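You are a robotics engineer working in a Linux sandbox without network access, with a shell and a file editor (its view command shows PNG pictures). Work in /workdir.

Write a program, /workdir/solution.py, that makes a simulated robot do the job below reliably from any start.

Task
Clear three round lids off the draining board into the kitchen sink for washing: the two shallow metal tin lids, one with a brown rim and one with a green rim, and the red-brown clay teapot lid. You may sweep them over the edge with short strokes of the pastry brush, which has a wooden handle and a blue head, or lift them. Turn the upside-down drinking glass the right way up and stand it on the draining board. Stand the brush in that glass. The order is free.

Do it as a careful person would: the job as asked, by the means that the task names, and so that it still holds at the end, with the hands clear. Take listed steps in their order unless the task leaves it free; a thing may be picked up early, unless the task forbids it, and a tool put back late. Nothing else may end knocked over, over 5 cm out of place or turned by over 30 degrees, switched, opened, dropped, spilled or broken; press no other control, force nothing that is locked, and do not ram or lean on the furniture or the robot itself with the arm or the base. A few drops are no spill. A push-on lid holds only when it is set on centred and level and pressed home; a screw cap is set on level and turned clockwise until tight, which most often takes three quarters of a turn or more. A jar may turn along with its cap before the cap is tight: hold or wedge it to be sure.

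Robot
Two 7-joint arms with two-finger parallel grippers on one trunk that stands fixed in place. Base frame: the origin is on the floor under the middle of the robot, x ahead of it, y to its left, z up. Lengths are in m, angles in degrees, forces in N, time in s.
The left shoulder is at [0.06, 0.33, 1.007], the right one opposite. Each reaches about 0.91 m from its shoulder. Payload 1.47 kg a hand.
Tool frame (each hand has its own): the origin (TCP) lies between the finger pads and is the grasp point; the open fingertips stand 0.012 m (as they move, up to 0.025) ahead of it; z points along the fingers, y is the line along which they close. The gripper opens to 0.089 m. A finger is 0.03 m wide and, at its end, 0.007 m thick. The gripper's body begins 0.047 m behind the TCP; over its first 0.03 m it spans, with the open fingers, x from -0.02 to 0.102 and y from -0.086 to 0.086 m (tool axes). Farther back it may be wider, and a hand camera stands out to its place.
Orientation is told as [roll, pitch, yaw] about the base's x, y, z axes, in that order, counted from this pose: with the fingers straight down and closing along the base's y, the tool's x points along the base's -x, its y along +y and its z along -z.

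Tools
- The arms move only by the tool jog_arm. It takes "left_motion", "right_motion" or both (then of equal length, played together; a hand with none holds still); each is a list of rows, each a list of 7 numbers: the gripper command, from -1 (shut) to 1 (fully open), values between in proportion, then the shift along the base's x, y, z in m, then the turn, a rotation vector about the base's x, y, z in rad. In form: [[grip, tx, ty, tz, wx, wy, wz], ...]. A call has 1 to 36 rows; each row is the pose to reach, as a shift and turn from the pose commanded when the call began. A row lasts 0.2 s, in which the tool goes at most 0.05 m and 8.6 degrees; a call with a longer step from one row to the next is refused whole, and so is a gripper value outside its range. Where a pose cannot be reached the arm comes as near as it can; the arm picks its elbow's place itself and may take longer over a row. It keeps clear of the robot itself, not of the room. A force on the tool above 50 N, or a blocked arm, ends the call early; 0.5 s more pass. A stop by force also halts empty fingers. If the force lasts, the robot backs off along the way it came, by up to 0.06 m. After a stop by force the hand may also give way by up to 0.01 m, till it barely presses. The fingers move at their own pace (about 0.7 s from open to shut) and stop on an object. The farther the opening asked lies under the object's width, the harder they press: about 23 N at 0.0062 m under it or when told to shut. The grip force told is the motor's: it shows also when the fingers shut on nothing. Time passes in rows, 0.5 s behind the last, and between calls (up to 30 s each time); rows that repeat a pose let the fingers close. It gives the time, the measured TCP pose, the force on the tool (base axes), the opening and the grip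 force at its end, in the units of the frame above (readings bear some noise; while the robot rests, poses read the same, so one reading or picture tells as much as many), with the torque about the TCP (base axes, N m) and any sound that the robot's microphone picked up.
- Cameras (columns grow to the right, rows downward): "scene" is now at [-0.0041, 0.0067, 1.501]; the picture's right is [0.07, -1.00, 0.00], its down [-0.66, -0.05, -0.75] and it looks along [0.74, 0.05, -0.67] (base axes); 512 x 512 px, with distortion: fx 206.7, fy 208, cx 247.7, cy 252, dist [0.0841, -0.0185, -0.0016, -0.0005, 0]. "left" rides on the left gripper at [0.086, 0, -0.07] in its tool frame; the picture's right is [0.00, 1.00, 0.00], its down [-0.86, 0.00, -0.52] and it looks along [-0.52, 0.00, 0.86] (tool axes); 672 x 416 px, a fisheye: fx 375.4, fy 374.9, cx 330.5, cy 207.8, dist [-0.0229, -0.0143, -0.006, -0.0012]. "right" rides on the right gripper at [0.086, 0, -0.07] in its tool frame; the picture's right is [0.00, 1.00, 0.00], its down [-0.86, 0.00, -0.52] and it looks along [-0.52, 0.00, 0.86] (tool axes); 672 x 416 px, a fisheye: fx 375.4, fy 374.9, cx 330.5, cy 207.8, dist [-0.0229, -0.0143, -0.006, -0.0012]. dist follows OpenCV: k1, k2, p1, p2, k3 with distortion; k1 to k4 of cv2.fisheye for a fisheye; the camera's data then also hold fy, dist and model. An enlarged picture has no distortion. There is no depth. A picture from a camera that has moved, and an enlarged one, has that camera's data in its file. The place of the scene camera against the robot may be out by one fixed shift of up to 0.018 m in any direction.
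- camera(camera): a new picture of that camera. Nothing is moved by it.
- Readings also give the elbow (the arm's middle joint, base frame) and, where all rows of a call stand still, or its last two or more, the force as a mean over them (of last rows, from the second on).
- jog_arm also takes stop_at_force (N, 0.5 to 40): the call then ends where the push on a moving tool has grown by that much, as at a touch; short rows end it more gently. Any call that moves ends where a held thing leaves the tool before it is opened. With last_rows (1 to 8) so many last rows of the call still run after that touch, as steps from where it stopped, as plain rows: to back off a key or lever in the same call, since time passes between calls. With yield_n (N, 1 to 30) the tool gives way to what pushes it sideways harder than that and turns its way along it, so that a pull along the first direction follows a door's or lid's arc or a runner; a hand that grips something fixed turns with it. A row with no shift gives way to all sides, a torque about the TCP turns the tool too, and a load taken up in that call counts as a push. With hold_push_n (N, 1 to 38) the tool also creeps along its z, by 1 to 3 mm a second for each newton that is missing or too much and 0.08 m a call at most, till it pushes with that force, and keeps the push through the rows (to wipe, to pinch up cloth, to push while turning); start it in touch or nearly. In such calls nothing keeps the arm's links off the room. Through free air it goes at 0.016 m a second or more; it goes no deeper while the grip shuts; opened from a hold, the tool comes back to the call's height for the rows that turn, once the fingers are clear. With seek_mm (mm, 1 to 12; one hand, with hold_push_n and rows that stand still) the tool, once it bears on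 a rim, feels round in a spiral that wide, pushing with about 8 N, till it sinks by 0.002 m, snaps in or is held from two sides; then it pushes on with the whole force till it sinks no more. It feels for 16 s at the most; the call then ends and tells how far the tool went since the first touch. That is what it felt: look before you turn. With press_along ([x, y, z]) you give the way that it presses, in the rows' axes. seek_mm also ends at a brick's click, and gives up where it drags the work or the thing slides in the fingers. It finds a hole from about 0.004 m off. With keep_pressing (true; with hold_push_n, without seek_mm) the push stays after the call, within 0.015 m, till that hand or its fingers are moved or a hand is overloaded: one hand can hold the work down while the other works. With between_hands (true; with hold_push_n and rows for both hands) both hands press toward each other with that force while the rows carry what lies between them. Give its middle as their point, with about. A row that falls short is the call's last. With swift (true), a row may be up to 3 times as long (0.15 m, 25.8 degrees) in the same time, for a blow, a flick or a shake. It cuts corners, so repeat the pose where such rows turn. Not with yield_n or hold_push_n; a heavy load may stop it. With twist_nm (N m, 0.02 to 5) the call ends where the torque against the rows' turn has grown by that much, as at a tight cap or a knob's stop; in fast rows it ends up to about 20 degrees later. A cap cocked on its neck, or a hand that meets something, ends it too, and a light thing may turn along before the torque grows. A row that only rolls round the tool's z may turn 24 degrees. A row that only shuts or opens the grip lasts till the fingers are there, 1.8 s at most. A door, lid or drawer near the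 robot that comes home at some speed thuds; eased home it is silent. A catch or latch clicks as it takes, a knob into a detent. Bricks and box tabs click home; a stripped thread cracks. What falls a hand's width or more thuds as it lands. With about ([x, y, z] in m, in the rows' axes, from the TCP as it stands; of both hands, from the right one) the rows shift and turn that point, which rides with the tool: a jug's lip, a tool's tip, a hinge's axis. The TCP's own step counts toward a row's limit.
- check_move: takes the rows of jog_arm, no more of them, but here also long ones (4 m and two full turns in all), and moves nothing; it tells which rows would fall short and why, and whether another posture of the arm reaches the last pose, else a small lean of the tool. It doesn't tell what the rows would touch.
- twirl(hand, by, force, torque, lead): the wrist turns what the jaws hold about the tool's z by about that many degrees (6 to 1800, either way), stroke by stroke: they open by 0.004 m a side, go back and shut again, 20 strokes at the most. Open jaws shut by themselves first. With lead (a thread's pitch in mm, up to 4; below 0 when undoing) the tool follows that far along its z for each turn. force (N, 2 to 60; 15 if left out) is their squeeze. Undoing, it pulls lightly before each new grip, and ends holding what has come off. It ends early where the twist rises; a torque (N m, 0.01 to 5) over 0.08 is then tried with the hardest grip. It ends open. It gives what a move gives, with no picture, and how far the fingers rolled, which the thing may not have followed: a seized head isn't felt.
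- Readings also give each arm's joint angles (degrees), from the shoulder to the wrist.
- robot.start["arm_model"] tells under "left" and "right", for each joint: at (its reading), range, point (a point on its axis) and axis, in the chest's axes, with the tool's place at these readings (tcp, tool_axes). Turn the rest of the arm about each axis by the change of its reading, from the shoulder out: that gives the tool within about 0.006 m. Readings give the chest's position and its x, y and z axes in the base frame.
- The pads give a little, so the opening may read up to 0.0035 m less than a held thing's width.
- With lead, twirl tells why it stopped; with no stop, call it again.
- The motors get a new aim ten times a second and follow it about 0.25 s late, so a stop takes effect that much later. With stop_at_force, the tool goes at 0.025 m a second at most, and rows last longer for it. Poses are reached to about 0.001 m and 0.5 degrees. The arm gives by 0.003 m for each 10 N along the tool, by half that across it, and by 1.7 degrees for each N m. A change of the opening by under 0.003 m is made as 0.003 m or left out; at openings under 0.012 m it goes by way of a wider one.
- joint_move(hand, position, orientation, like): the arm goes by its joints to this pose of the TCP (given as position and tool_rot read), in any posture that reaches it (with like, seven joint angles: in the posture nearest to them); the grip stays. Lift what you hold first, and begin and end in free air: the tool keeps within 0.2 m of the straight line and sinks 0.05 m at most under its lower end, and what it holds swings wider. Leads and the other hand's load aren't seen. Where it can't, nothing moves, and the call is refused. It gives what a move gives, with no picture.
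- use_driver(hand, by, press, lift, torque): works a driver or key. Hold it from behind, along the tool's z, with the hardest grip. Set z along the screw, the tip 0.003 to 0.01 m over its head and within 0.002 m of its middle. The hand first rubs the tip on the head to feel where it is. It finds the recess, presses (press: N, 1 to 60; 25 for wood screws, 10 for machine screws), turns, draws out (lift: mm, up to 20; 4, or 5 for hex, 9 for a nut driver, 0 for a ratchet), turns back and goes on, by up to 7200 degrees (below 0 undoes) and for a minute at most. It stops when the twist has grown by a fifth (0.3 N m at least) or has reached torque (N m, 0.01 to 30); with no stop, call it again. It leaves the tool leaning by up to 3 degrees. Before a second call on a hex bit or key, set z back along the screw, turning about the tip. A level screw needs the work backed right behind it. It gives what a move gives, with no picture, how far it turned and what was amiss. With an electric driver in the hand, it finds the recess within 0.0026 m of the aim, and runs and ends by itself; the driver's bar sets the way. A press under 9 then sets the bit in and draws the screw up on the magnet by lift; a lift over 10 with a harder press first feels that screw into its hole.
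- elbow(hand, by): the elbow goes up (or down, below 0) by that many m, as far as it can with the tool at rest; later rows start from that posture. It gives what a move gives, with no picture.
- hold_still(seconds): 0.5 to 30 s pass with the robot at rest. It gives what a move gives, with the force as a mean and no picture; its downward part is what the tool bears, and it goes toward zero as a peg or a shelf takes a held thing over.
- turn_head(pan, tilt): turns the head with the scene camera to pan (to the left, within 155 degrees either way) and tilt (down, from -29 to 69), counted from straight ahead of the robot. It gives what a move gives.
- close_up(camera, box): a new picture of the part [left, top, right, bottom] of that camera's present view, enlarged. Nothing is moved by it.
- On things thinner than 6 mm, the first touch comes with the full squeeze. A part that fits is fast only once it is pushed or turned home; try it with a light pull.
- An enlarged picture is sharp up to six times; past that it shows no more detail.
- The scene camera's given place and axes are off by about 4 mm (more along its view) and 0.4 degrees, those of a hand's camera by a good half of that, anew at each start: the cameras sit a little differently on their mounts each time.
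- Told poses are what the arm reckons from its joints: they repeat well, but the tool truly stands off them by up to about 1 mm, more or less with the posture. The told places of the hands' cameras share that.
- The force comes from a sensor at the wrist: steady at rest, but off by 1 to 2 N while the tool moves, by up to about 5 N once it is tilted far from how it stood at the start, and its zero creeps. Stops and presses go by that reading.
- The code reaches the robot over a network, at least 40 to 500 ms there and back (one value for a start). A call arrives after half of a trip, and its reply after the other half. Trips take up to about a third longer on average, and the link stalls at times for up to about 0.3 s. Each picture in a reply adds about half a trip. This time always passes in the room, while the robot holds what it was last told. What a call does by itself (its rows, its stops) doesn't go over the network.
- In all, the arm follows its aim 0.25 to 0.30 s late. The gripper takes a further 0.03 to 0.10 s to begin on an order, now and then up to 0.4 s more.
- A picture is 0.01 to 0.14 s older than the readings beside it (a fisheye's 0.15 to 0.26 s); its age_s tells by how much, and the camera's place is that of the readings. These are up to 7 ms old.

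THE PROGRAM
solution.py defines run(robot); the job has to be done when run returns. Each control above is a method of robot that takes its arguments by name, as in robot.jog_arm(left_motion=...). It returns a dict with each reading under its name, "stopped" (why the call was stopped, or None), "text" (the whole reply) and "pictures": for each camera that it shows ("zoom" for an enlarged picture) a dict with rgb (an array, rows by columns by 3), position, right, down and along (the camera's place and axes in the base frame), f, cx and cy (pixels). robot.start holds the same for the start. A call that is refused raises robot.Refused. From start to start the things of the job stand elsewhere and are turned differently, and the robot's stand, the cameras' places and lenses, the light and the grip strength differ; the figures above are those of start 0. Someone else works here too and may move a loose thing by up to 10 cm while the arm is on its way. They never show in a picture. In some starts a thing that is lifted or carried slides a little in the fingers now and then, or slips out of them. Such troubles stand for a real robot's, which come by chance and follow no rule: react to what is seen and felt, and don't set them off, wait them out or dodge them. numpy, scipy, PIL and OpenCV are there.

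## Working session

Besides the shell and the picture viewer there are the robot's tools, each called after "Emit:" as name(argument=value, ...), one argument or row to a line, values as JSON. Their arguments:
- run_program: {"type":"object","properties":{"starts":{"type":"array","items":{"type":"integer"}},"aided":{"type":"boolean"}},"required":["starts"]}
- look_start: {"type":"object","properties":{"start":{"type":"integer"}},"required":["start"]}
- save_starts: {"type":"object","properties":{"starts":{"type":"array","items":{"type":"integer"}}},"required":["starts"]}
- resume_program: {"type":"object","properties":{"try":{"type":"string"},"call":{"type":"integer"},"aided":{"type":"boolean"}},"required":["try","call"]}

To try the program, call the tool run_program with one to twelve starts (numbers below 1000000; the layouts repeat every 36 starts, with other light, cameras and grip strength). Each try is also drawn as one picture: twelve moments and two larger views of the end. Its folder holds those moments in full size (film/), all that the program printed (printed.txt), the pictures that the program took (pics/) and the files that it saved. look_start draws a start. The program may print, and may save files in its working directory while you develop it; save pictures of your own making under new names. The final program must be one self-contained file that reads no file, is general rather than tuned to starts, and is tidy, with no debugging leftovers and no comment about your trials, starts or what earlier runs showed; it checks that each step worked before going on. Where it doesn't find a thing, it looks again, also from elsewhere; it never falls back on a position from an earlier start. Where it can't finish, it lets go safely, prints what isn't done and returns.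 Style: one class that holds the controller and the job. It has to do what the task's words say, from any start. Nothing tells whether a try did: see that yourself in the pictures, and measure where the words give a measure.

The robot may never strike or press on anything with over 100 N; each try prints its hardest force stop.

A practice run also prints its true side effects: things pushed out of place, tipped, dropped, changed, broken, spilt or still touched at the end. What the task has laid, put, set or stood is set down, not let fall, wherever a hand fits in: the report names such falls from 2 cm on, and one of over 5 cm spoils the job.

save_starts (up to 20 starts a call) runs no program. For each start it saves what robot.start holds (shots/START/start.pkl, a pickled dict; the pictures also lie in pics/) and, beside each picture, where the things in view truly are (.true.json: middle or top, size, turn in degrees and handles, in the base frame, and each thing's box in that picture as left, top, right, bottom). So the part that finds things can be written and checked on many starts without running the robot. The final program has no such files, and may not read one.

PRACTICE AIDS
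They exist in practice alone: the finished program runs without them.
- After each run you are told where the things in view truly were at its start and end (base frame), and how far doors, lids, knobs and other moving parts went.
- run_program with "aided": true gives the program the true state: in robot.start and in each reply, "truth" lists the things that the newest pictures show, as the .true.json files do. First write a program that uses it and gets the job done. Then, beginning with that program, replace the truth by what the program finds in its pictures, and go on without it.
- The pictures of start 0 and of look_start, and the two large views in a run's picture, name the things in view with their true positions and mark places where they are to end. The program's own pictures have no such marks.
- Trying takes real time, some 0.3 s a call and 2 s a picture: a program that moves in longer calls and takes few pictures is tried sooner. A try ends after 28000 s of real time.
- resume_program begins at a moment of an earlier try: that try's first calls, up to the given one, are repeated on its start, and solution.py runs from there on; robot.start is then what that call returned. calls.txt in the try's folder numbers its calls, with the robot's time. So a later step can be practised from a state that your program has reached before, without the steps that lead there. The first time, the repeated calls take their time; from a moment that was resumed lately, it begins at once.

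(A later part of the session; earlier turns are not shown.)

Emit:
run_program(
  starts=[0,3,5],
  aided=true,
)

```text
start 0: the program ran to its end; ended at 232 s after 111 calls; force stops 0; side effects: none; picture: runs/007_start0/film.png
truly, at the start (base frame, m): coffee bean tin lid middle [0.581, -0.021, 0.858], turned 58.0 degrees; kitchen sink middle [0.775, -0.37, 0.746], turned -90.0 degrees; ground coffee tin lid middle [0.576, 0.103, 0.858], turned -11.0 degrees; teapot lid middle [0.728, 0.042, 0.867], turned 120.0 degrees; drinking glass middle [0.83, 0.155, 0.902], turned -90.0 degrees; draining board top [0.66, 0.03, 0.852], turned -90.0 degrees; pastry brush middle [0.609, 0.285, 0.857], turned 158.0 degrees
truly, at the end (base frame, m): coffee bean tin lid middle [0.723, -0.484, 0.689], turned 9.0 degrees; kitchen sink middle [0.775, -0.37, 0.746], turned -90.0 degrees; ground coffee tin lid middle [0.723, -0.372, 0.689], turned -54.0 degrees; teapot lid middle [0.722, -0.257, 0.698], turned 98.0 degrees; drinking glass middle [0.674, 0.044, 0.902], turned 121.0 degrees; draining board top [0.66, 0.03, 0.852], turned -90.0 degrees; pastry brush middle [0.684, 0.011, 0.961], turned 106.0 degrees; kettle lid middle [0.658, 0.719, 0.905], turned to -0.0 degrees (shut 0.0, open 82.0); gas stove knob middle [0.59, 0.412, 0.736], turned to 0.0 degrees (shut 0.0, open 150.0); frying pan middle [0.71, 0.495, 0.843], turned 170.0 degrees
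truly, parts that move: kettle lid turns from 0 (shut) to 82 (open) degrees: -0 at the start, -0 to -0 on the way, -0 at the end; gas stove knob turns from 0 (shut) to 150 (open) degrees: 0 at the start, 0 to 0 on the way, 0 at the end; sink unit cutlery drawer slides from 0 (shut) to 389 (open) mm: 0 at the start, 0 to 0 on the way, 0 at the end; cold water tap turns from 0 (shut) to 120 (open) degrees: 0 at the start, 0 to 0 on the way, 0 at the end; microwave door turns from 0 (shut) to 95 (open) degrees: 0 at the start, 0 to 0 on the way, 0 at the end; sink unit cupboard right door turns from 0 (shut) to 100 (open) degrees: 0 at the start, 0 to 0 on the way, 0 at the end; sink unit cupboard left door turns from 0 (shut) to 100 (open) degrees: 0 at the start, 0 to 0 on the way, 0 at the end; gas cock turns from 0 (shut) to 90 (open) degrees: 0 at the start, 0 to 0 on the way, 0 at the end
, 90, -24, 62, -2]   
   191.2 l n2 [0.6603, 0.2647, 0.8771] [-0.5, 0.2, 158.1] F[-0.3, 0.0, 0.4] w0.0176 q[-22, 36, 36, 90, -24, 62, -2]   
   192.4 l n3 [0.6597, 0.2641, 0.9254] [-0.2, -0.1, 158.0] F[-0.5, -0.1, -0.4] w0.0176 q[-22, 33, 37, 86, -21, 69, -3]   
   193.9 l n4 [0.6595, 0.2648, 0.9956] [0.3, 0.0, 158.0] F[-0.4, 0.2, -0.4] w0.0176 q[-21, 31, 38, 77, -18, 79, -5]   
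   200.6 l n30 [0.6969, 0.1663, 1.0947] [-21.6, 90.0, 88.3] F[-1.1, 0.3, -0.7] w0.0176 q[-61, 67, 89, 104, 32, 30, -102]   
   202.1 l n4 [0.6654, 0.1061, 1.135] [-21.3, 89.9, 88.6] F[-0.6, 0.1, -0.8] w0.0176 q[-60, 64, 95, 110, 36, 21, -101]   
   203.1 l n2 [0.6663, 0.0666, 1.1355] [163.7, 89.8, -86.1] F[-1.0, 0.3, -0.9] w0.0176 q[-54, 65, 96, 109, 36, 15, -102]   
   208.1 r n21 [0.6442, -0.1554, 0.9921] [3.7, 88.0, -96.1] F[1.1, 0.7, 1.4] w0.0888 q[5, 31, -15, 104, 96, 92, -134]   
[{'name': 'drinking glass', 'centre': [0.674, 0.044, 0.902], 'size': [0.082, 0.078, 0.1], 'yaw': 121.0, 'tilt': 0, 'foot_top_z': [0.852, 0.952]}, {'name': 'pastry brush', 'centre': [0.673, 0.048, 1.08], 'size': [0.206, 0.036, 0.011], 'yaw': -74.0, 'tilt': 90, 'foot_top_z': [0.977, 1.183], 'handles': [[0.673, 0.047, 1.119]]}] [0.6723 0.049  0.9776]
   209.1 l n1 [0.6658, 0.0676, 1.1264] [169.4, 89.8, -80.5] F[-1.2, 0.3, -0.8] w0.0176 q[-54, 66, 95, 109, 36, 15, -103]   
   215.5 l n30 [0.6657, 0.0671, 1.0223] [-179.3, 89.8, -69.1] F[-0.7, 0.2, 0.2] w0.0176 q[-53, 79, 90, 113, 32, 11, -113] stopped in row 29 (left hand): the force on the tool changed by as much as was asked; the commanded pose now l  
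   217.4 l n12 [0.672, 0.0502, 1.0246] [-0.3, 83.3, 109.9] F[-1.2, -0.5, 3.4] w0.0176 q[-50, 70, 87, 110, 32, 11, -106] stopped in row 6 (left hand): the force on the tool changed by as much as was asked; the commanded pose now li  
   219.0 l n2 [0.6717, 0.0509, 1.0228] [-0.9, 83.0, 109.5] F[-0.9, 0.2, -0.2] w0.0605 q[-50, 69, 87, 110, 32, 11, -106]   
   221.0 l n6 [0.6474, 0.1166, 1.0426] [-1.3, 83.0, 109.1] F[-0.8, 0.6, -0.3] w0.0605 q[-63, 66, 90, 118, 32, 17, -103]   
   222.2 l n3 [0.6337, 0.1538, 1.0926] [-1.2, 83.0, 109.1] F[-1.1, 0.2, -0.3] w0.0605 q[-72, 61, 95, 119, 32, 24, -98]   
   223.4 l n2 [0.5856, 0.1689, 1.0929] [-1.3, 83.1, 109.1] F[-0.7, 0.1, -0.3] w0.0605 q[-82, 61, 101, 129, 34, 23, -99]   
   228.5 r n3 [0.5961, -0.1701, 1.0522] [3.2, 87.9, -96.7] F[1.1, 0.6, 1.5] w0.0888 q[5, 17, -16, 114, 92, 92, -131]   
Done: the lids are in the sink and the brush stands in the upright glass.

start 3: the program ran to its end; ended at 389 s after 162 calls; force stops 0; side effects: none; picture: runs/007_start3/film.png
truly, at the start (base frame, m): coffee bean tin lid middle [0.642, 0.027, 0.858], turned -157.0 degrees; kitchen sink middle [0.775, -0.32, 0.746], turned -90.0 degrees; ground coffee tin lid middle [0.715, 0.188, 0.858], turned -72.0 degrees; teapot lid middle [0.767, 0.049, 0.867], turned -85.0 degrees; drinking glass middle [0.83, 0.205, 0.902], turned -90.0 degrees; draining board top [0.66, 0.08, 0.852], turned -90.0 degrees; pastry brush middle [0.775, 0.331, 0.857], turned -164.0 degrees
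truly, at the end (base frame, m): coffee bean tin lid middle [0.722, -0.438, 0.689], turned 162.0 degrees; kitchen sink middle [0.775, -0.32, 0.746], turned -90.0 degrees; ground coffee tin lid middle [0.722, -0.207, 0.689], turned -118.0 degrees; teapot lid middle [0.721, -0.321, 0.698], turned -125.0 degrees; drinking glass middle [0.646, 0.077, 0.902], turned 122.0 degrees; draining board top [0.66, 0.08, 0.852], turned -90.0 degrees; pastry brush middle [0.647, 0.073, 0.967], turned -70.0 degrees; gas stove knob middle [0.59, 0.462, 0.736], turned to 0.0 degrees (shut 0.0, open 150.0); kettle lid middle [0.658, 0.769, 0.905], turned to -0.0 degrees (shut 0.0, open 82.0); frying pan middle [0.71, 0.545, 0.843], turned 170.0 degrees
truly, parts that move: gas stove knob turns from 0 (shut) to 150 (open) degrees: 0 at the start, 0 to 0 on the way, 0 at the end; kettle lid turns from 0 (shut) to 82 (open) degrees: -0 at the start, -0 to -0 on the way, -0 at the end; sink unit cutlery drawer slides from 0 (shut) to 389 (open) mm: 0 at the start, 0 to 0 on the way, 0 at the end; cold water tap turns from 0 (shut) to 120 (open) degrees: 0 at the start, 0 to 0 on the way, 0 at the end; microwave door turns from 0 (shut) to 95 (open) degrees: 0 at the start, 0 to 0 on the way, 0 at the end; sink unit cupboard right door turns from 0 (shut) to 100 (open) degrees: 0 at the start, 0 to 0 on the way, 0 at the end; sink unit cupboard left door turns from 0 (shut) to 100 (open) degrees: 0 at the start, 0 to 0 on the way, 0 at the end; gas cock turns from 0 (shut) to 90 (open) degrees: 0 at the start, 0 to 0 on the way, 0 at the end
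-2, 42, 10, 73, -8, 66, 8]   
   339.0 l n2 [0.7083, 0.277, 0.8763] [0.1, -0.2, 179.7] F[-2.0, 1.2, 2.8] w0.0177 q[-2, 41, 10, 74, -7, 66, 8]   
   340.6 l n3 [0.7077, 0.2767, 0.9251] [0.2, 0.0, -179.8] F[-0.2, 0.2, -0.5] w0.0177 q[-2, 39, 10, 69, -7, 72, 8]   
   342.5 l n4 [0.7083, 0.2776, 0.9952] [-0.3, 0.0, 179.7] F[0.0, 0.4, -0.4] w0.0177 q[-1, 39, 10, 57, -7, 84, 7]   
   350.1 l n33 [0.6673, 0.1991, 1.0958] [123.4, 89.8, -126.9] F[-5.6, 0.0, 0.3] w0.0177 q[-42, 23, 38, 105, 86, 71, -125]   
   352.0 l n4 [0.6376, 0.1389, 1.1346] [13.7, 89.6, 124.0] F[-6.0, 0.3, 0.5] w0.0177 q[-40, 12, 42, 112, 94, 68, -123]   
   353.4 l n2 [0.6386, 0.0999, 1.1354] [-133.5, 89.7, -23.6] F[-5.7, 0.3, 0.6] w0.0177 q[-36, 13, 43, 111, 97, 64, -125]   
   359.3 r n21 [0.6158, -0.1232, 0.9921] [-6.4, 87.7, -106.6] F[1.5, 0.8, 0.7] w0.0888 q[12, 26, -17, 112, 98, 89, -136]   
[{'name': 'drinking glass', 'centre': [0.646, 0.077, 0.902], 'size': [0.082, 0.078, 0.1], 'yaw': 122.0, 'tilt': 0, 'foot_top_z': [0.852, 0.952]}, {'name': 'pastry brush', 'centre': [0.648, 0.076, 1.08], 'size': [0.206, 0.036, 0.011], 'yaw': -65.0, 'tilt': 94, 'foot_top_z': [0.977, 1.184], 'handles': [[0.646, 0.078, 1.119]]}] [0.6454 0.0826 0.9774]
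   361.4 l n1 [0.6374, 0.0996, 1.1264] [-135.1, 89.7, -25.2] F[-5.7, -0.1, 0.6] w0.0177 q[-36, 14, 43, 112, 97, 64, -126]   
   368.4 l n30 [0.6364, 0.1006, 1.0193] [-144.3, 89.6, -34.5] F[-5.6, -0.3, 1.6] w0.0171 q[-33, 25, 40, 115, 97, 62, -140] stopped in row 30 (left hand): the force on the tool changed by as much as was asked; the commanded pose now l  
   370.4 l n12 [0.6403, 0.0892, 1.021] [-2.6, 85.6, 107.4] F[-4.6, -0.8, 3.9] w0.0171 q[-31, 23, 40, 114, 95, 57, -136] stopped in row 5 (left hand): the force on the tool changed by as much as was asked; the commanded pose now li  
   372.9 l n2 [0.6404, 0.0905, 1.0189] [-1.4, 84.7, 108.7] F[-5.3, 0.2, 1.1] w0.0603 q[-31, 23, 40, 114, 95, 57, -136]   
   375.3 l n6 [0.6159, 0.1562, 1.039] [-1.3, 84.7, 108.9] F[-5.1, 0.2, 1.1] w0.0603 q[-38, 15, 37, 119, 92, 67, -132]   
   377.0 l n3 [0.6021, 0.1934, 1.0895] [-1.3, 84.6, 108.9] F[-5.4, 0.2, 1.1] w0.0603 q[-43, 7, 35, 120, 89, 75, -126]   
   379.3 l n2 [0.5544, 0.2056, 1.0893] [-1.6, 84.7, 108.6] F[-5.3, 0.0, 1.2] w0.0603 q[-45, -2, 32, 129, 91, 82, -127]   
   384.4 r n3 [0.5688, -0.1411, 1.0526] [-7.0, 87.7, -107.2] F[1.6, 1.0, 0.6] w0.0888 q[12, 11, -19, 121, 93, 88, -132]   
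Done: the lids are in the sink and the brush stands in the upright glass.

start 5: the program ran to its end; ended at 276 s after 130 calls; force stops 0; side effects: none; picture: runs/007_start5/film.png
truly, at the start (base frame, m): coffee bean tin lid middle [0.588, 0.049, 0.858], turned -161.0 degrees; kitchen sink middle [0.775, -0.27, 0.746], turned -90.0 degrees; ground coffee tin lid middle [0.623, 0.223, 0.858], turned 47.0 degrees; teapot lid middle [0.759, 0.059, 0.867], turned -13.0 degrees; drinking glass middle [0.83, 0.255, 0.902], turned -90.0 degrees; draining board top [0.66, 0.13, 0.852], turned -90.0 degrees; pastry brush middle [0.605, 0.331, 0.857], turned 6.0 degrees
truly, at the end (base frame, m): coffee bean tin lid middle [0.722, -0.384, 0.689], turned 152.0 degrees; kitchen sink middle [0.775, -0.27, 0.746], turned -90.0 degrees; ground coffee tin lid middle [0.715, -0.158, 0.689], turned 8.0 degrees; teapot lid middle [0.723, -0.27, 0.698], turned -1.0 degrees; drinking glass middle [0.681, 0.151, 0.902], turned 127.0 degrees; draining board top [0.66, 0.13, 0.852], turned -90.0 degrees; pastry brush middle [0.692, 0.12, 0.956], turned 110.0 degrees; microwave door middle [0.631, -0.822, 1.046], turned to 0.0 degrees (shut 0.0, open 95.0); gas stove knob middle [0.59, 0.512, 0.736], turned to 0.0 degrees (shut 0.0, open 150.0)
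truly, parts that move: gas stove knob turns from 0 (shut) to 150 (open) degrees: 0 at the start, 0 to 0 on the way, 0 at the end; microwave door turns from 0 (shut) to 95 (open) degrees: 0 at the start, 0 to 0 on the way, 0 at the end; sink unit cutlery drawer slides from 0 (shut) to 389 (open) mm: 0 at the start, 0 to 0 on the way, 0 at the end; sink unit cupboard left door turns from 0 (shut) to 100 (open) degrees: 0 at the start, 0 to 0 on the way, 0 at the end; cold water tap turns from 0 (shut) to 120 (open) degrees: 0 at the start, 0 to 0 on the way, 0 at the end; sink unit cupboard right door turns from 0 (shut) to 100 (open) degrees: 0 at the start, 0 to 0 on the way, 0 at the end; gas cock turns from 0 (shut) to 90 (open) degrees: 0 at the start, 0 to 0 on the way, 0 at the end; hot water tap turns from 0 (shut) to 120 (open) degrees: 0 at the start, 0 to 0 on the way, 0 at the end
, -21, 147, -23, 8, -154]   
   232.8 l n3 [0.5396, 0.3236, 0.9299] [0.0, -27.9, 6.1] F[-0.3, 0.1, -0.4] w0.0177 q[21, -10, -21, 145, -20, 18, -156]   
   234.3 l n4 [0.5386, 0.3245, 1.0002] [0.0, -28.0, 5.6] F[-0.1, -0.1, -0.6] w0.0177 q[22, -18, -20, 139, -18, 31, -160]   
   242.2 l n36 [0.6988, 0.2784, 1.1048] [-2.3, 60.8, 106.7] F[-0.1, 0.6, -0.7] w0.0172 q[6, 25, -26, 82, 72, 85, -105]   
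   243.4 l n3 [0.702, 0.2773, 1.1062] [-0.4, 61.8, 109.5] F[-0.3, 0.4, -1.1] w0.0172 q[6, 25, -26, 82, 74, 84, -104]   
   245.1 l n4 [0.6706, 0.2176, 1.1462] [0.7, 61.9, 110.9] F[-0.4, 0.1, -1.0] w0.0172 q[13, 15, -24, 90, 70, 77, -98]   
   246.4 l n3 [0.6714, 0.1768, 1.1463] [-0.2, 62.0, 110.0] F[-0.2, 0.6, -0.7] w0.0172 q[16, 14, -22, 92, 70, 72, -97]   
   251.5 r n21 [0.651, -0.0489, 0.9917] [-0.5, 88.1, -100.6] F[-0.3, -0.1, -0.3] w0.0889 q[13, 31, -9, 103, 103, 81, -134]   
[{'name': 'drinking glass', 'centre': [0.681, 0.151, 0.902], 'size': [0.082, 0.078, 0.1], 'yaw': 127.0, 'tilt': 0, 'foot_top_z': [0.852, 0.952]}, {'name': 'pastry brush', 'centre': [0.68, 0.158, 1.079], 'size': [0.206, 0.036, 0.011], 'yaw': 48.0, 'tilt': 90, 'foot_top_z': [0.975, 1.182], 'handles': [[0.68, 0.157, 1.117]]}] [0.6797 0.1562 0.9767]
   252.7 l n1 [0.6708, 0.1771, 1.139] [-0.3, 62.0, 109.9] F[-0.1, 0.3, -0.9] w0.0172 q[16, 14, -22, 93, 70, 71, -98]   
   259.0 l n30 [0.6716, 0.178, 1.0345] [-0.4, 62.1, 109.8] F[0.5, 0.0, 0.0] w0.0172 q[18, 18, -23, 102, 78, 67, -112] stopped in row 28 (left hand): the force on the tool changed by as much as was asked; the commanded pose now l  
   261.3 l n13 [0.6792, 0.1548, 1.0363] [-0.1, 53.8, 110.2] F[-0.4, -0.4, 2.2] w0.0172 q[22, 19, -23, 97, 68, 63, -102] stopped in row 8 (left hand): the force on the tool changed by as much as was asked; the commanded pose now li  
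   263.0 l n2 [0.6792, 0.1556, 1.0355] [0.1, 53.2, 110.5] F[0.1, 0.3, -0.5] w0.0601 q[22, 19, -23, 97, 68, 63, -101]   
   264.9 l n6 [0.6546, 0.2217, 1.0546] [0.1, 53.2, 110.5] F[-0.2, -0.1, -0.5] w0.0601 q[17, 14, -26, 100, 64, 69, -103]   
   266.4 l n3 [0.6412, 0.2587, 1.1049] [0.0, 53.2, 110.5] F[0.1, -0.1, -0.5] w0.0601 q[14, 11, -28, 97, 60, 76, -100]   
   268.3 l n2 [0.5912, 0.2664, 1.1052] [0.0, 53.2, 110.4] F[-0.1, 0.0, -0.5] w0.0601 q[15, 1, -28, 108, 56, 73, -101]   
   272.9 r n3 [0.6054, -0.0707, 1.0522] [-1.6, 88.0, -102.0] F[0.0, -0.5, 0.1] w0.0889 q[13, 17, -10, 114, 99, 80, -130]   
Done: the lids are in the sink and the brush stands in the upright glass.
```

```bash
cd /workdir; for s in 0 3 5; do echo "== $s"; grep -v "^  " runs/007_start$s/printed.txt | cut -c1-140; grep "stopped\|leaves\|left the" runs/007_start$s/printed.txt | grep -v "the force on the tool changed" | cut -c1-250; done; cp solution.py dev/aided_v1.py
```

```text
== 0
plan_lid tin [ 0.581 -0.021  0.852] right lean 0 final True napp 1 nway 3 0.0s
plan_lid tin [ 0.581 -0.021  0.852] right lean 0 final True napp 1 nway 3 0.0s
plan_lid tin [0.576 0.103 0.852] right lean 0 final True napp 1 nway 3 0.1s
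plan_lid tin [0.576 0.103 0.852] right lean 0 final True napp 1 nway 3 0.0s
plan_lid teapot [0.728 0.042 0.852] right lean 20 final True napp 1 nway 3 0.0s
plan_lid teapot [0.728 0.042 0.852] right lean 20 final True napp 1 nway 3 0.0s
plan_glass glass [0.83  0.155 0.852] left lean None final True napp 1 nway 3 0.0s
plan_glass glass [0.83  0.155 0.852] left lean None final True napp 1 nway 3 0.0s
plan_brush brush [0.609 0.285 0.852] left lean 0 final True napp 1 nway 5 0.0s
plan_brush brush [0.609 0.285 0.852] left lean 0 final True napp 1 nway 5 0.0s
[{'name': 'drinking glass', 'centre': [0.674, 0.044, 0.902], 'size': [0.082, 0.078, 0.1], 'yaw': 121.0, 'tilt': 0, 'foot_top_z': [0.852, 0.9
Done: the lids are in the sink and the brush stands in the upright glass.
== 3
plan_lid tin [0.642 0.027 0.852] right lean 0 final True napp 1 nway 3 0.1s
plan_lid tin [0.642 0.027 0.852] right lean 0 final True napp 1 nway 3 0.0s
plan_lid teapot [0.767 0.049 0.852] left lean 20 final False napp 1 nway 3 0.0s
plan_lid teapot [0.767 0.049 0.852] left lean 20 final False napp 1 nway 3 0.0s
plan_lid teapot [0.618 0.041 0.852] right lean 0 final True napp 1 nway 3 0.0s
plan_lid teapot [0.618 0.041 0.852] right lean 0 final True napp 1 nway 3 0.1s
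plan_lid tin [0.715 0.188 0.852] left lean 0 final False napp 1 nway 3 0.0s
plan_lid tin [0.715 0.188 0.852] left lean 0 final False napp 1 nway 3 0.0s
plan_lid tin [0.618 0.039 0.852] right lean 0 final True napp 1 nway 3 0.0s
plan_lid tin [0.618 0.039 0.852] right lean 0 final True napp 1 nway 3 0.0s
plan_glass glass [0.83  0.205 0.852] left lean None final True napp 1 nway 3 0.0s
plan_glass glass [0.83  0.205 0.852] left lean None final True napp 1 nway 3 0.0s
plan_brush brush [0.775 0.331 0.852] left lean -15 final False napp 1 nway 3 0.0s
plan_brush brush [0.775 0.331 0.852] left lean -15 final False napp 1 nway 3 0.0s
plan_brush brush [0.653 0.277 0.852] left lean 0 final True napp 1 nway 5 0.0s
plan_brush brush [0.653 0.277 0.852] left lean 0 final True napp 1 nway 5 0.0s
[{'name': 'drinking glass', 'centre': [0.646, 0.077, 0.902], 'size': [0.082, 0.078, 0.1], 'yaw': 122.0, 'tilt': 0, 'foot_top_z': [0.852, 0.9
Done: the lids are in the sink and the brush stands in the upright glass.
== 5
plan_lid tin [0.588 0.049 0.852] right lean 0 final True napp 1 nway 3 0.1s
plan_lid tin [0.588 0.049 0.852] right lean 0 final True napp 1 nway 3 0.0s
plan_lid teapot [0.759 0.059 0.852] left lean 20 final False napp 1 nway 3 0.0s
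plan_lid teapot [0.759 0.059 0.852] left lean 20 final False napp 1 nway 3 0.0s
plan_lid teapot [0.618 0.091 0.852] right lean 10 final True napp 1 nway 3 0.1s
plan_lid teapot [0.618 0.091 0.852] right lean 10 final True napp 1 nway 3 0.0s
plan_lid tin [0.623 0.223 0.852] right lean 20 final True napp 1 nway 3 0.1s
plan_lid tin [0.623 0.223 0.852] right lean 20 final True napp 2 nway 3 0.1s
plan_glass glass [0.83  0.255 0.852] left lean None final True napp 1 nway 3 0.0s
plan_glass glass [0.83  0.255 0.852] left lean None final True napp 1 nway 3 0.0s
plan_brush brush [0.605 0.331 0.852] left lean 28 final True napp 1 nway 5 0.2s
plan_brush brush [0.605 0.331 0.852] left lean 28 final True napp 1 nway 5 0.0s
[{'name': 'drinking glass', 'centre': [0.681, 0.151, 0.902], 'size': [0.082, 0.078, 0.1], 'yaw': 127.0, 'tilt': 0, 'foot_top_z': [0.852, 0.9
Done: the lids are in the sink and the brush stands in the upright glass.
```

View /workdir/runs/007_start0/film.png

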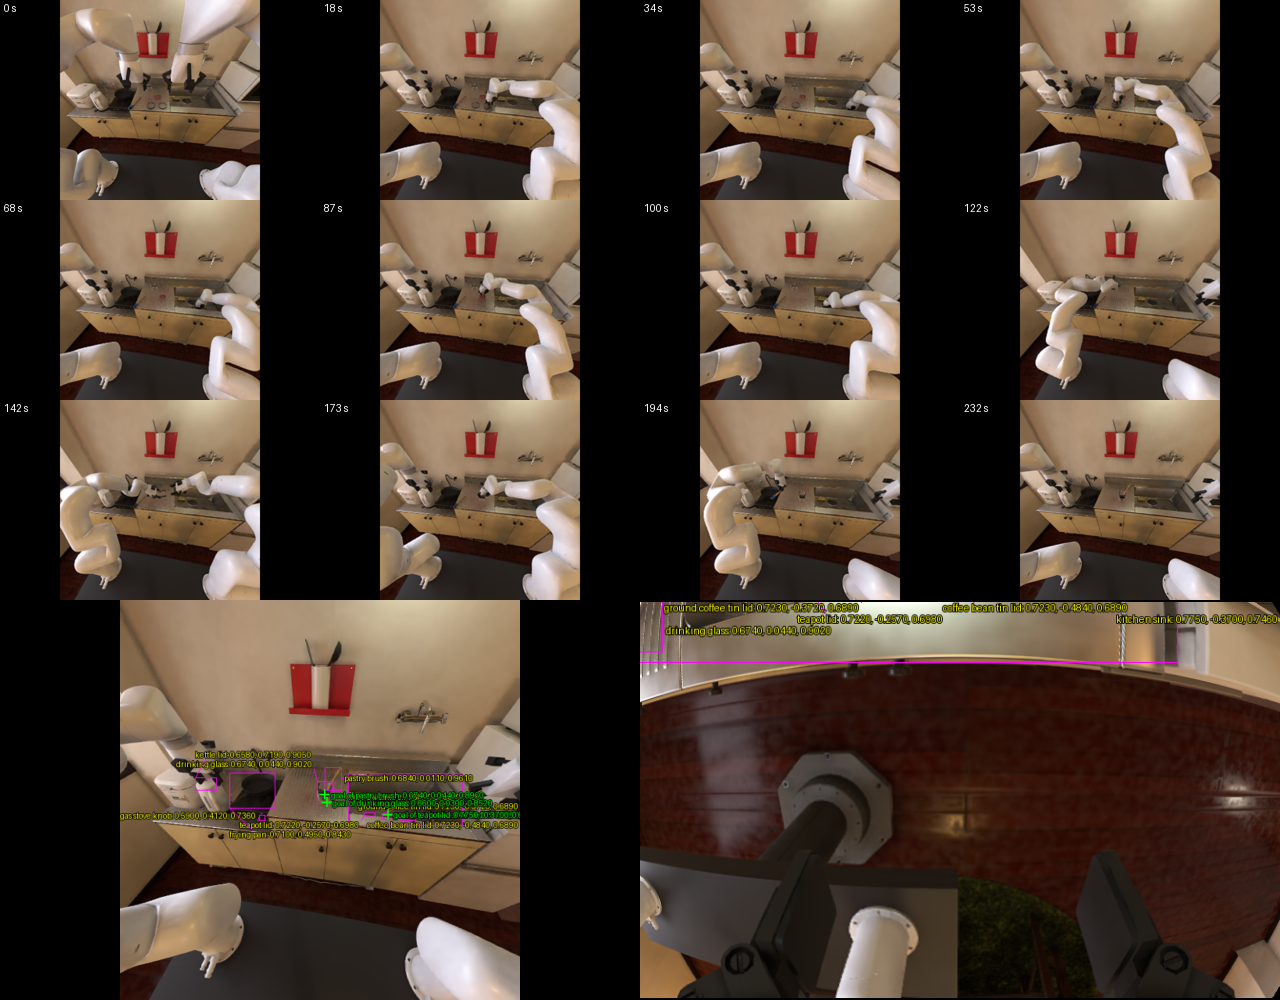

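```bash
cd /workdir && ls && wc -l src/* dev/*.py && cat src/a_head.py src/b_job.py
```

```text
dev
pics
runs
shots
solution.py
src
start0
tmp
   85 src/a_head.py
  174 src/b_job.py
  295 src/c_plan.py
   93 src/d_move.py
   58 src/e_truth.py
   20 src/y_trace.py
    2 src/z_run.py
  727 dev/aided_v1.py
   34 dev/base.py
   89 dev/base2.py
   38 dev/cam.py
   55 dev/fastkin.py
   41 dev/kin.py
   13 dev/mont.py
   36 dev/offplan.py
   28 dev/ovl.py
   23 dev/search.py
 1811 total
"""Put three lids in the sink, turn the glass upright and stand the brush in it.

The robot works in rounds. Each round it looks at the draining board, takes the next
thing that is not where it belongs, and looks again afterwards. So a thing that was
moved or has slipped is simply found anew. Lengths are in m and angles in degrees.
"""
import itertools

import cv2
import numpy as np
from scipy import ndimage
from scipy.spatial.transform import Rotation

AHEAD, LEFT, UP = np.eye(3)
FINGERS_DOWN = np.diag([-1.0, 1.0, -1.0])
HANDS = ("left", "right")
FULL_OPENING = 0.089
PARK = {"left": np.array([0.43, 0.46, 1.13]), "right": np.array([0.43, -0.46, 1.13])}

# The sink unit's size. Where it stands is measured.
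COUNTER_HEIGHT, BOARD_DEPTH, BOARD_WIDTH = 0.85, 0.488, 0.426
SINK_LEDGE, SINK_LENGTH, SINK_WIDTH, SINK_DEPTH = 0.072, 0.372, 0.544, 0.169

# The things' sizes.
TIN_RADIUS, TIN_HEIGHT, TIN_FLOOR = 0.0425, 0.012, 0.0035
TEAPOT_RADIUS, TEAPOT_HEIGHT, TEAPOT_DOME = 0.039, 0.03, 0.0155
GLASS_HEIGHT, GLASS_FLOOR, GLASS_BASE, GLASS_MOUTH, GLASS_FACETS = 0.1, 0.012, 0.0335, 0.041, 10
BRUSH_LENGTH, BRUSH_HEIGHT, HEAD_LENGTH, HEAD_WIDTH, HANDLE_WIDTH = 0.206, 0.011, 0.056, 0.036, 0.018

# The opening for taking each kind of thing, and what it reads while the thing is held.
OPENING = {"tin": 0.03, "teapot": 0.038, "brush": 0.042, "glass": FULL_OPENING}
HELD_WIDTH = {"tin": (0.002, 0.014), "teapot": (0.009, 0.024), "brush": (0.007, 0.028), "glass": (0.055, 0.084)}
NAMES = {"tin": "tin lid", "teapot": "teapot lid", "brush": "brush", "glass": "glass"}


def unit(vector):
    return np.asarray(vector, float) / np.linalg.norm(vector)


def turn(axis, degrees):
    """The matrix of a turn about an axis."""
    return cv2.Rodrigues(unit(axis) * np.radians(degrees))[0]


def turn_vector(start, end):
    """The rotation vector that leads from one orientation to another."""
    return Rotation.from_matrix(end @ start.T).as_rotvec()


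def heading(degrees):
    """The level direction with this azimuth."""
    return turn(UP, degrees) @ AHEAD


def azimuth(vector):
    return np.degrees(np.arctan2(vector[1], vector[0]))


def frame(z, x):
    """The axes with this z and an x as near to the given one as can be."""
    z = unit(z)
    x = unit(x - z * (x @ z))
    return np.column_stack([x, np.cross(z, x), z])


def pointing(bearing, lean):
    """A tool that leans from straight down toward a bearing, its camera on that side."""
    return turn(UP, bearing) @ turn(LEFT, -lean) @ frame(-UP, AHEAD)


def between(start, end, shares):
    """Poses at these shares of the straight way from one pose to another."""
    spin = turn_vector(start[1], end[1])
    return [(start[0] + s * (end[0] - start[0]), cv2.Rodrigues(s * spin)[0] @ start[1]) for s in shares]


def shifted(pose, shift):
    return pose[0] + shift, pose[1]


def tip_length(opening):
    """How far the fingertips stand ahead of the TCP."""
    return np.interp(opening, [0.0, 0.03, 0.05, 0.07, 0.089], [0.025, 0.025, 0.023, 0.019, 0.0125])


class SinkJob:
    """The controller and the job.

    A pose is (position, axes). A thing is a dict with its "kind" and the point "at" which
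    it rests; the brush and the glass also have an "axis", toward the head or the mouth.
    A step that goes wrong raises RuntimeError, and the next round starts from a new look.
    """

    def __init__(self, robot):
        self.robot = robot
        self.readings = dict(robot.start)
        self.arms = {hand: self.arm_model(hand) for hand in HANDS}
        self.opening = {hand: FULL_OPENING for hand in HANDS}
        self.held = {hand: None for hand in HANDS}
        self.corner = None  # The board's front corner on the sink's side.
        self.room = None
        self.things = []
        self.in_sink = []
        self.glass_stance = "inverted"
        self.brush_stands = False

    # ---------------------------------------------------------------- the job

    def run(self):
        self.robot.turn_head(pan=8, tilt=42)
        for hand in HANDS:
            self.reset_posture(hand)
        self.measure_board()
        for _ in range(24):
            try:
                step = self.next_step()
                if step is None:
                    print("Done: the lids are in the sink and the brush stands in the upright glass.")
                    return
                step()
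            except (RuntimeError, self.robot.Refused) as trouble:
                print(f"Starting again from a new look: {trouble}")
            self.clear_hands()

    def next_step(self):
        self.survey()
        lids = sorted(self.seen("tin", "teapot"), key=lambda lid: lid["at"][1] + lid["at"][0])
        if lids:
            return lambda: self.clear_lid(lids[0])
        if self.glass_stance != "upright":
            return lambda: self.turn_glass(self.seen("glass")[0])
        if self.seen("brush"):
            return lambda: self.stand_brush(self.seen("brush")[0], self.seen("glass")[0])
        return None

    def seen(self, *kinds):
        return [thing for thing in self.things if thing["kind"] in kinds]

    def clear_lid(self, lid):
        """Lift a lid into the sink or, if it lies too far off for that, nearer to the sink."""
        hand, grip, way, into_sink = self.take(lid, self.plan_lid)
        self.carry(hand, way)
        self.set_down(hand, way[-1])
        if into_sink:
            spot = self.load_position(grip, lid, way[-1])
            found = self.find(lid["kind"], self.look(hand), spot, 0.06)
            if found is None:
                raise RuntimeError(f"the {NAMES[lid['kind']]} is not seen in the sink")
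            self.in_sink.append(found)

    def turn_glass(self, glass):
        """The left hand takes the glass by its base and hands it, mouth first, to the right."""
        _, grip, way, _ = self.take(glass, self.plan_glass)
        self.glass_stance = None
        self.carry("left", way[:-1])
        self.carry("left", way[-1:], spin=4)
        axes = self.pose("left")[1] @ grip["tool_in_glass"][1].T
        base = self.pose("left")[0] - axes @ grip["tool_in_glass"][0]
        offset, tool = self.mouth_grip()
        mouth = base + axes @ offset, axes @ tool
        self.set_opening("right", FULL_OPENING)
        self.glide("right", shifted(mouth, -0.09 * mouth[1][:, 2]))
        self.glide("right", shifted(mouth, -0.045 * mouth[1][:, 2]))
        self.check_hold("left")
        if self.feel("right", mouth, 4, step=0.004) > 0.02:
            raise RuntimeError("the right hand met the glass too early")
        self.close_on("right", "glass")
        self.release("left", FULL_OPENING)
        self.back_off("left", 0.08)
        self.check_hold("right")
        self.glide("left", self.park_pose("left"))
        spot = self.glass_spot()
        down = spot + (offset[2] + 0.001) * UP, pointing(self.bearing("right", spot), 25)
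        self.carry("right", [shifted(down, 0.035 * UP)], spin=4)
        self.look("right", "held glass")
        self.set_down("right", down, along_tool=True)
        self.glass_stance = "upright"

    def stand_brush(self, brush, glass):
        """Stand the brush head down in the glass, or first lay it where that can be done from."""
        hand, grip, way, into_glass = self.take(brush, lambda thing: self.plan_brush(thing, glass))
        self.carry(hand, way, spin=5)
        if not into_glass:
            self.set_down(hand, way[-1])
            return
        axes = self.pose(hand)[1]
        tip = grip["pose"][1].T @ (brush["at"] + BRUSH_LENGTH / 2 * brush["axis"] + BRUSH_HEIGHT / 2 * UP - grip["pose"][0])
        glass, tip = self.aim_brush(hand, glass, tip)
        away = heading(azimuth(axes[:, 2]))
        floor = glass["at"] + GLASS_FLOOR * UP - 0.006 * away
        bottom = floor - axes @ tip, axes
        self.glide(hand, shifted(bottom, (GLASS_HEIGHT + 0.005) * UP), step=0.02)
        if self.feel(hand, shifted(bottom, -0.012 * UP), 3, step=0.004) > 0.04:
            self.glide(hand, shifted(bottom, (GLASS_HEIGHT + 0.02) * UP), step=0.02)
            raise RuntimeError("the brush met the glass's rim")
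        pivot = self.pose(hand)[0] + axes @ tip + 0.002 * UP
        leaning = turn(np.cross(UP, away), 17) @ axes
        self.feel(hand, (pivot - leaning @ tip, leaning), 3, step=0.004)
        self.look("scene", "leaning")
        self.release(hand, 0.06)
        self.glide(hand, shifted(self.pose(hand), -0.07 * away + 0.02 * UP), step=0.02)
        self.glide(hand, shifted(self.pose(hand), -0.04 * away + 0.05 * UP))
        self.brush_stands = True

    def take(self, thing, planner):
        """Go to a thing, look at it from close by until it is where it was thought, and grip it."""
        hand, grip, way, final = planner(thing)
        for _ in range(4):
            self.set_opening(hand, OPENING[thing["kind"]])
            for pose in grip["approach"]:
                self.glide(hand, pose)
            found = self.find(thing["kind"], self.look(hand, thing["kind"]), thing["at"], 0.13)
            if found is None:
                raise RuntimeError(f"the {NAMES[thing['kind']]} is not seen from close by")
            moved = np.linalg.norm(found["at"] - thing["at"])
            thing.update(found)
            last_hand, last_pose = hand, grip["pose"]
            hand, grip, way, final = planner(thing)
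            if hand != last_hand:
                self.park(last_hand)
            elif moved < 0.012 and np.linalg.norm(turn_vector(last_pose[1], grip["pose"][1])) < 0.2:
                break
        else:
            raise RuntimeError(f"the {NAMES[thing['kind']]} does not stay in one place")
        if thing["kind"] == "glass":
            self.glide(hand, shifted(grip["pose"], -0.06 * grip["pose"][1][:, 2]), step=0.02)
            short = self.feel(hand, grip["pose"], 4, step=0.005)
        else:
            self.glide(hand, shifted(grip["pose"], 0.022 * UP), step=0.02)
            short = self.feel(hand, shifted(grip["pose"], -0.004 * UP), 3) - 0.004
        if short > 0.005:
            raise RuntimeError(f"the fingers met something above the {NAMES[thing['kind']]}")
        if thing["kind"] != "glass":
            self.glide(hand, shifted(self.pose(hand), grip["ease"] * UP))
        self.close_on(hand, thing["kind"])
        self.things = [other for other in self.things if other is not thing]
        return hand, grip, way, final

    def carry(self, hand, way, spin=7):
        for pose in way:
            self.glide(hand, pose, step=0.03, spin=spin)
            self.check_hold(hand)

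    def set_down(self, hand, above, along_tool=False):
        """Lower what the hand holds until it bears on something, let go and rise."""
        if not self.feel(hand, shifted(self.pose(hand), -0.06 * UP), 3.5):
            raise RuntimeError("nothing was felt to set the load on")
        self.check_hold(hand)
        self.release(hand, OPENING[self.held[hand]])
        if along_tool:
            self.back_off(hand, 0.06)
        self.glide(hand, shifted(self.pose(hand), 0.07 * UP), step=0.025)

    def clear_hands(self):
        """Set down whatever is still held, and take both hands out of the way."""
        for hand in HANDS:
            self.held[hand] = None
            self.park(hand)
```

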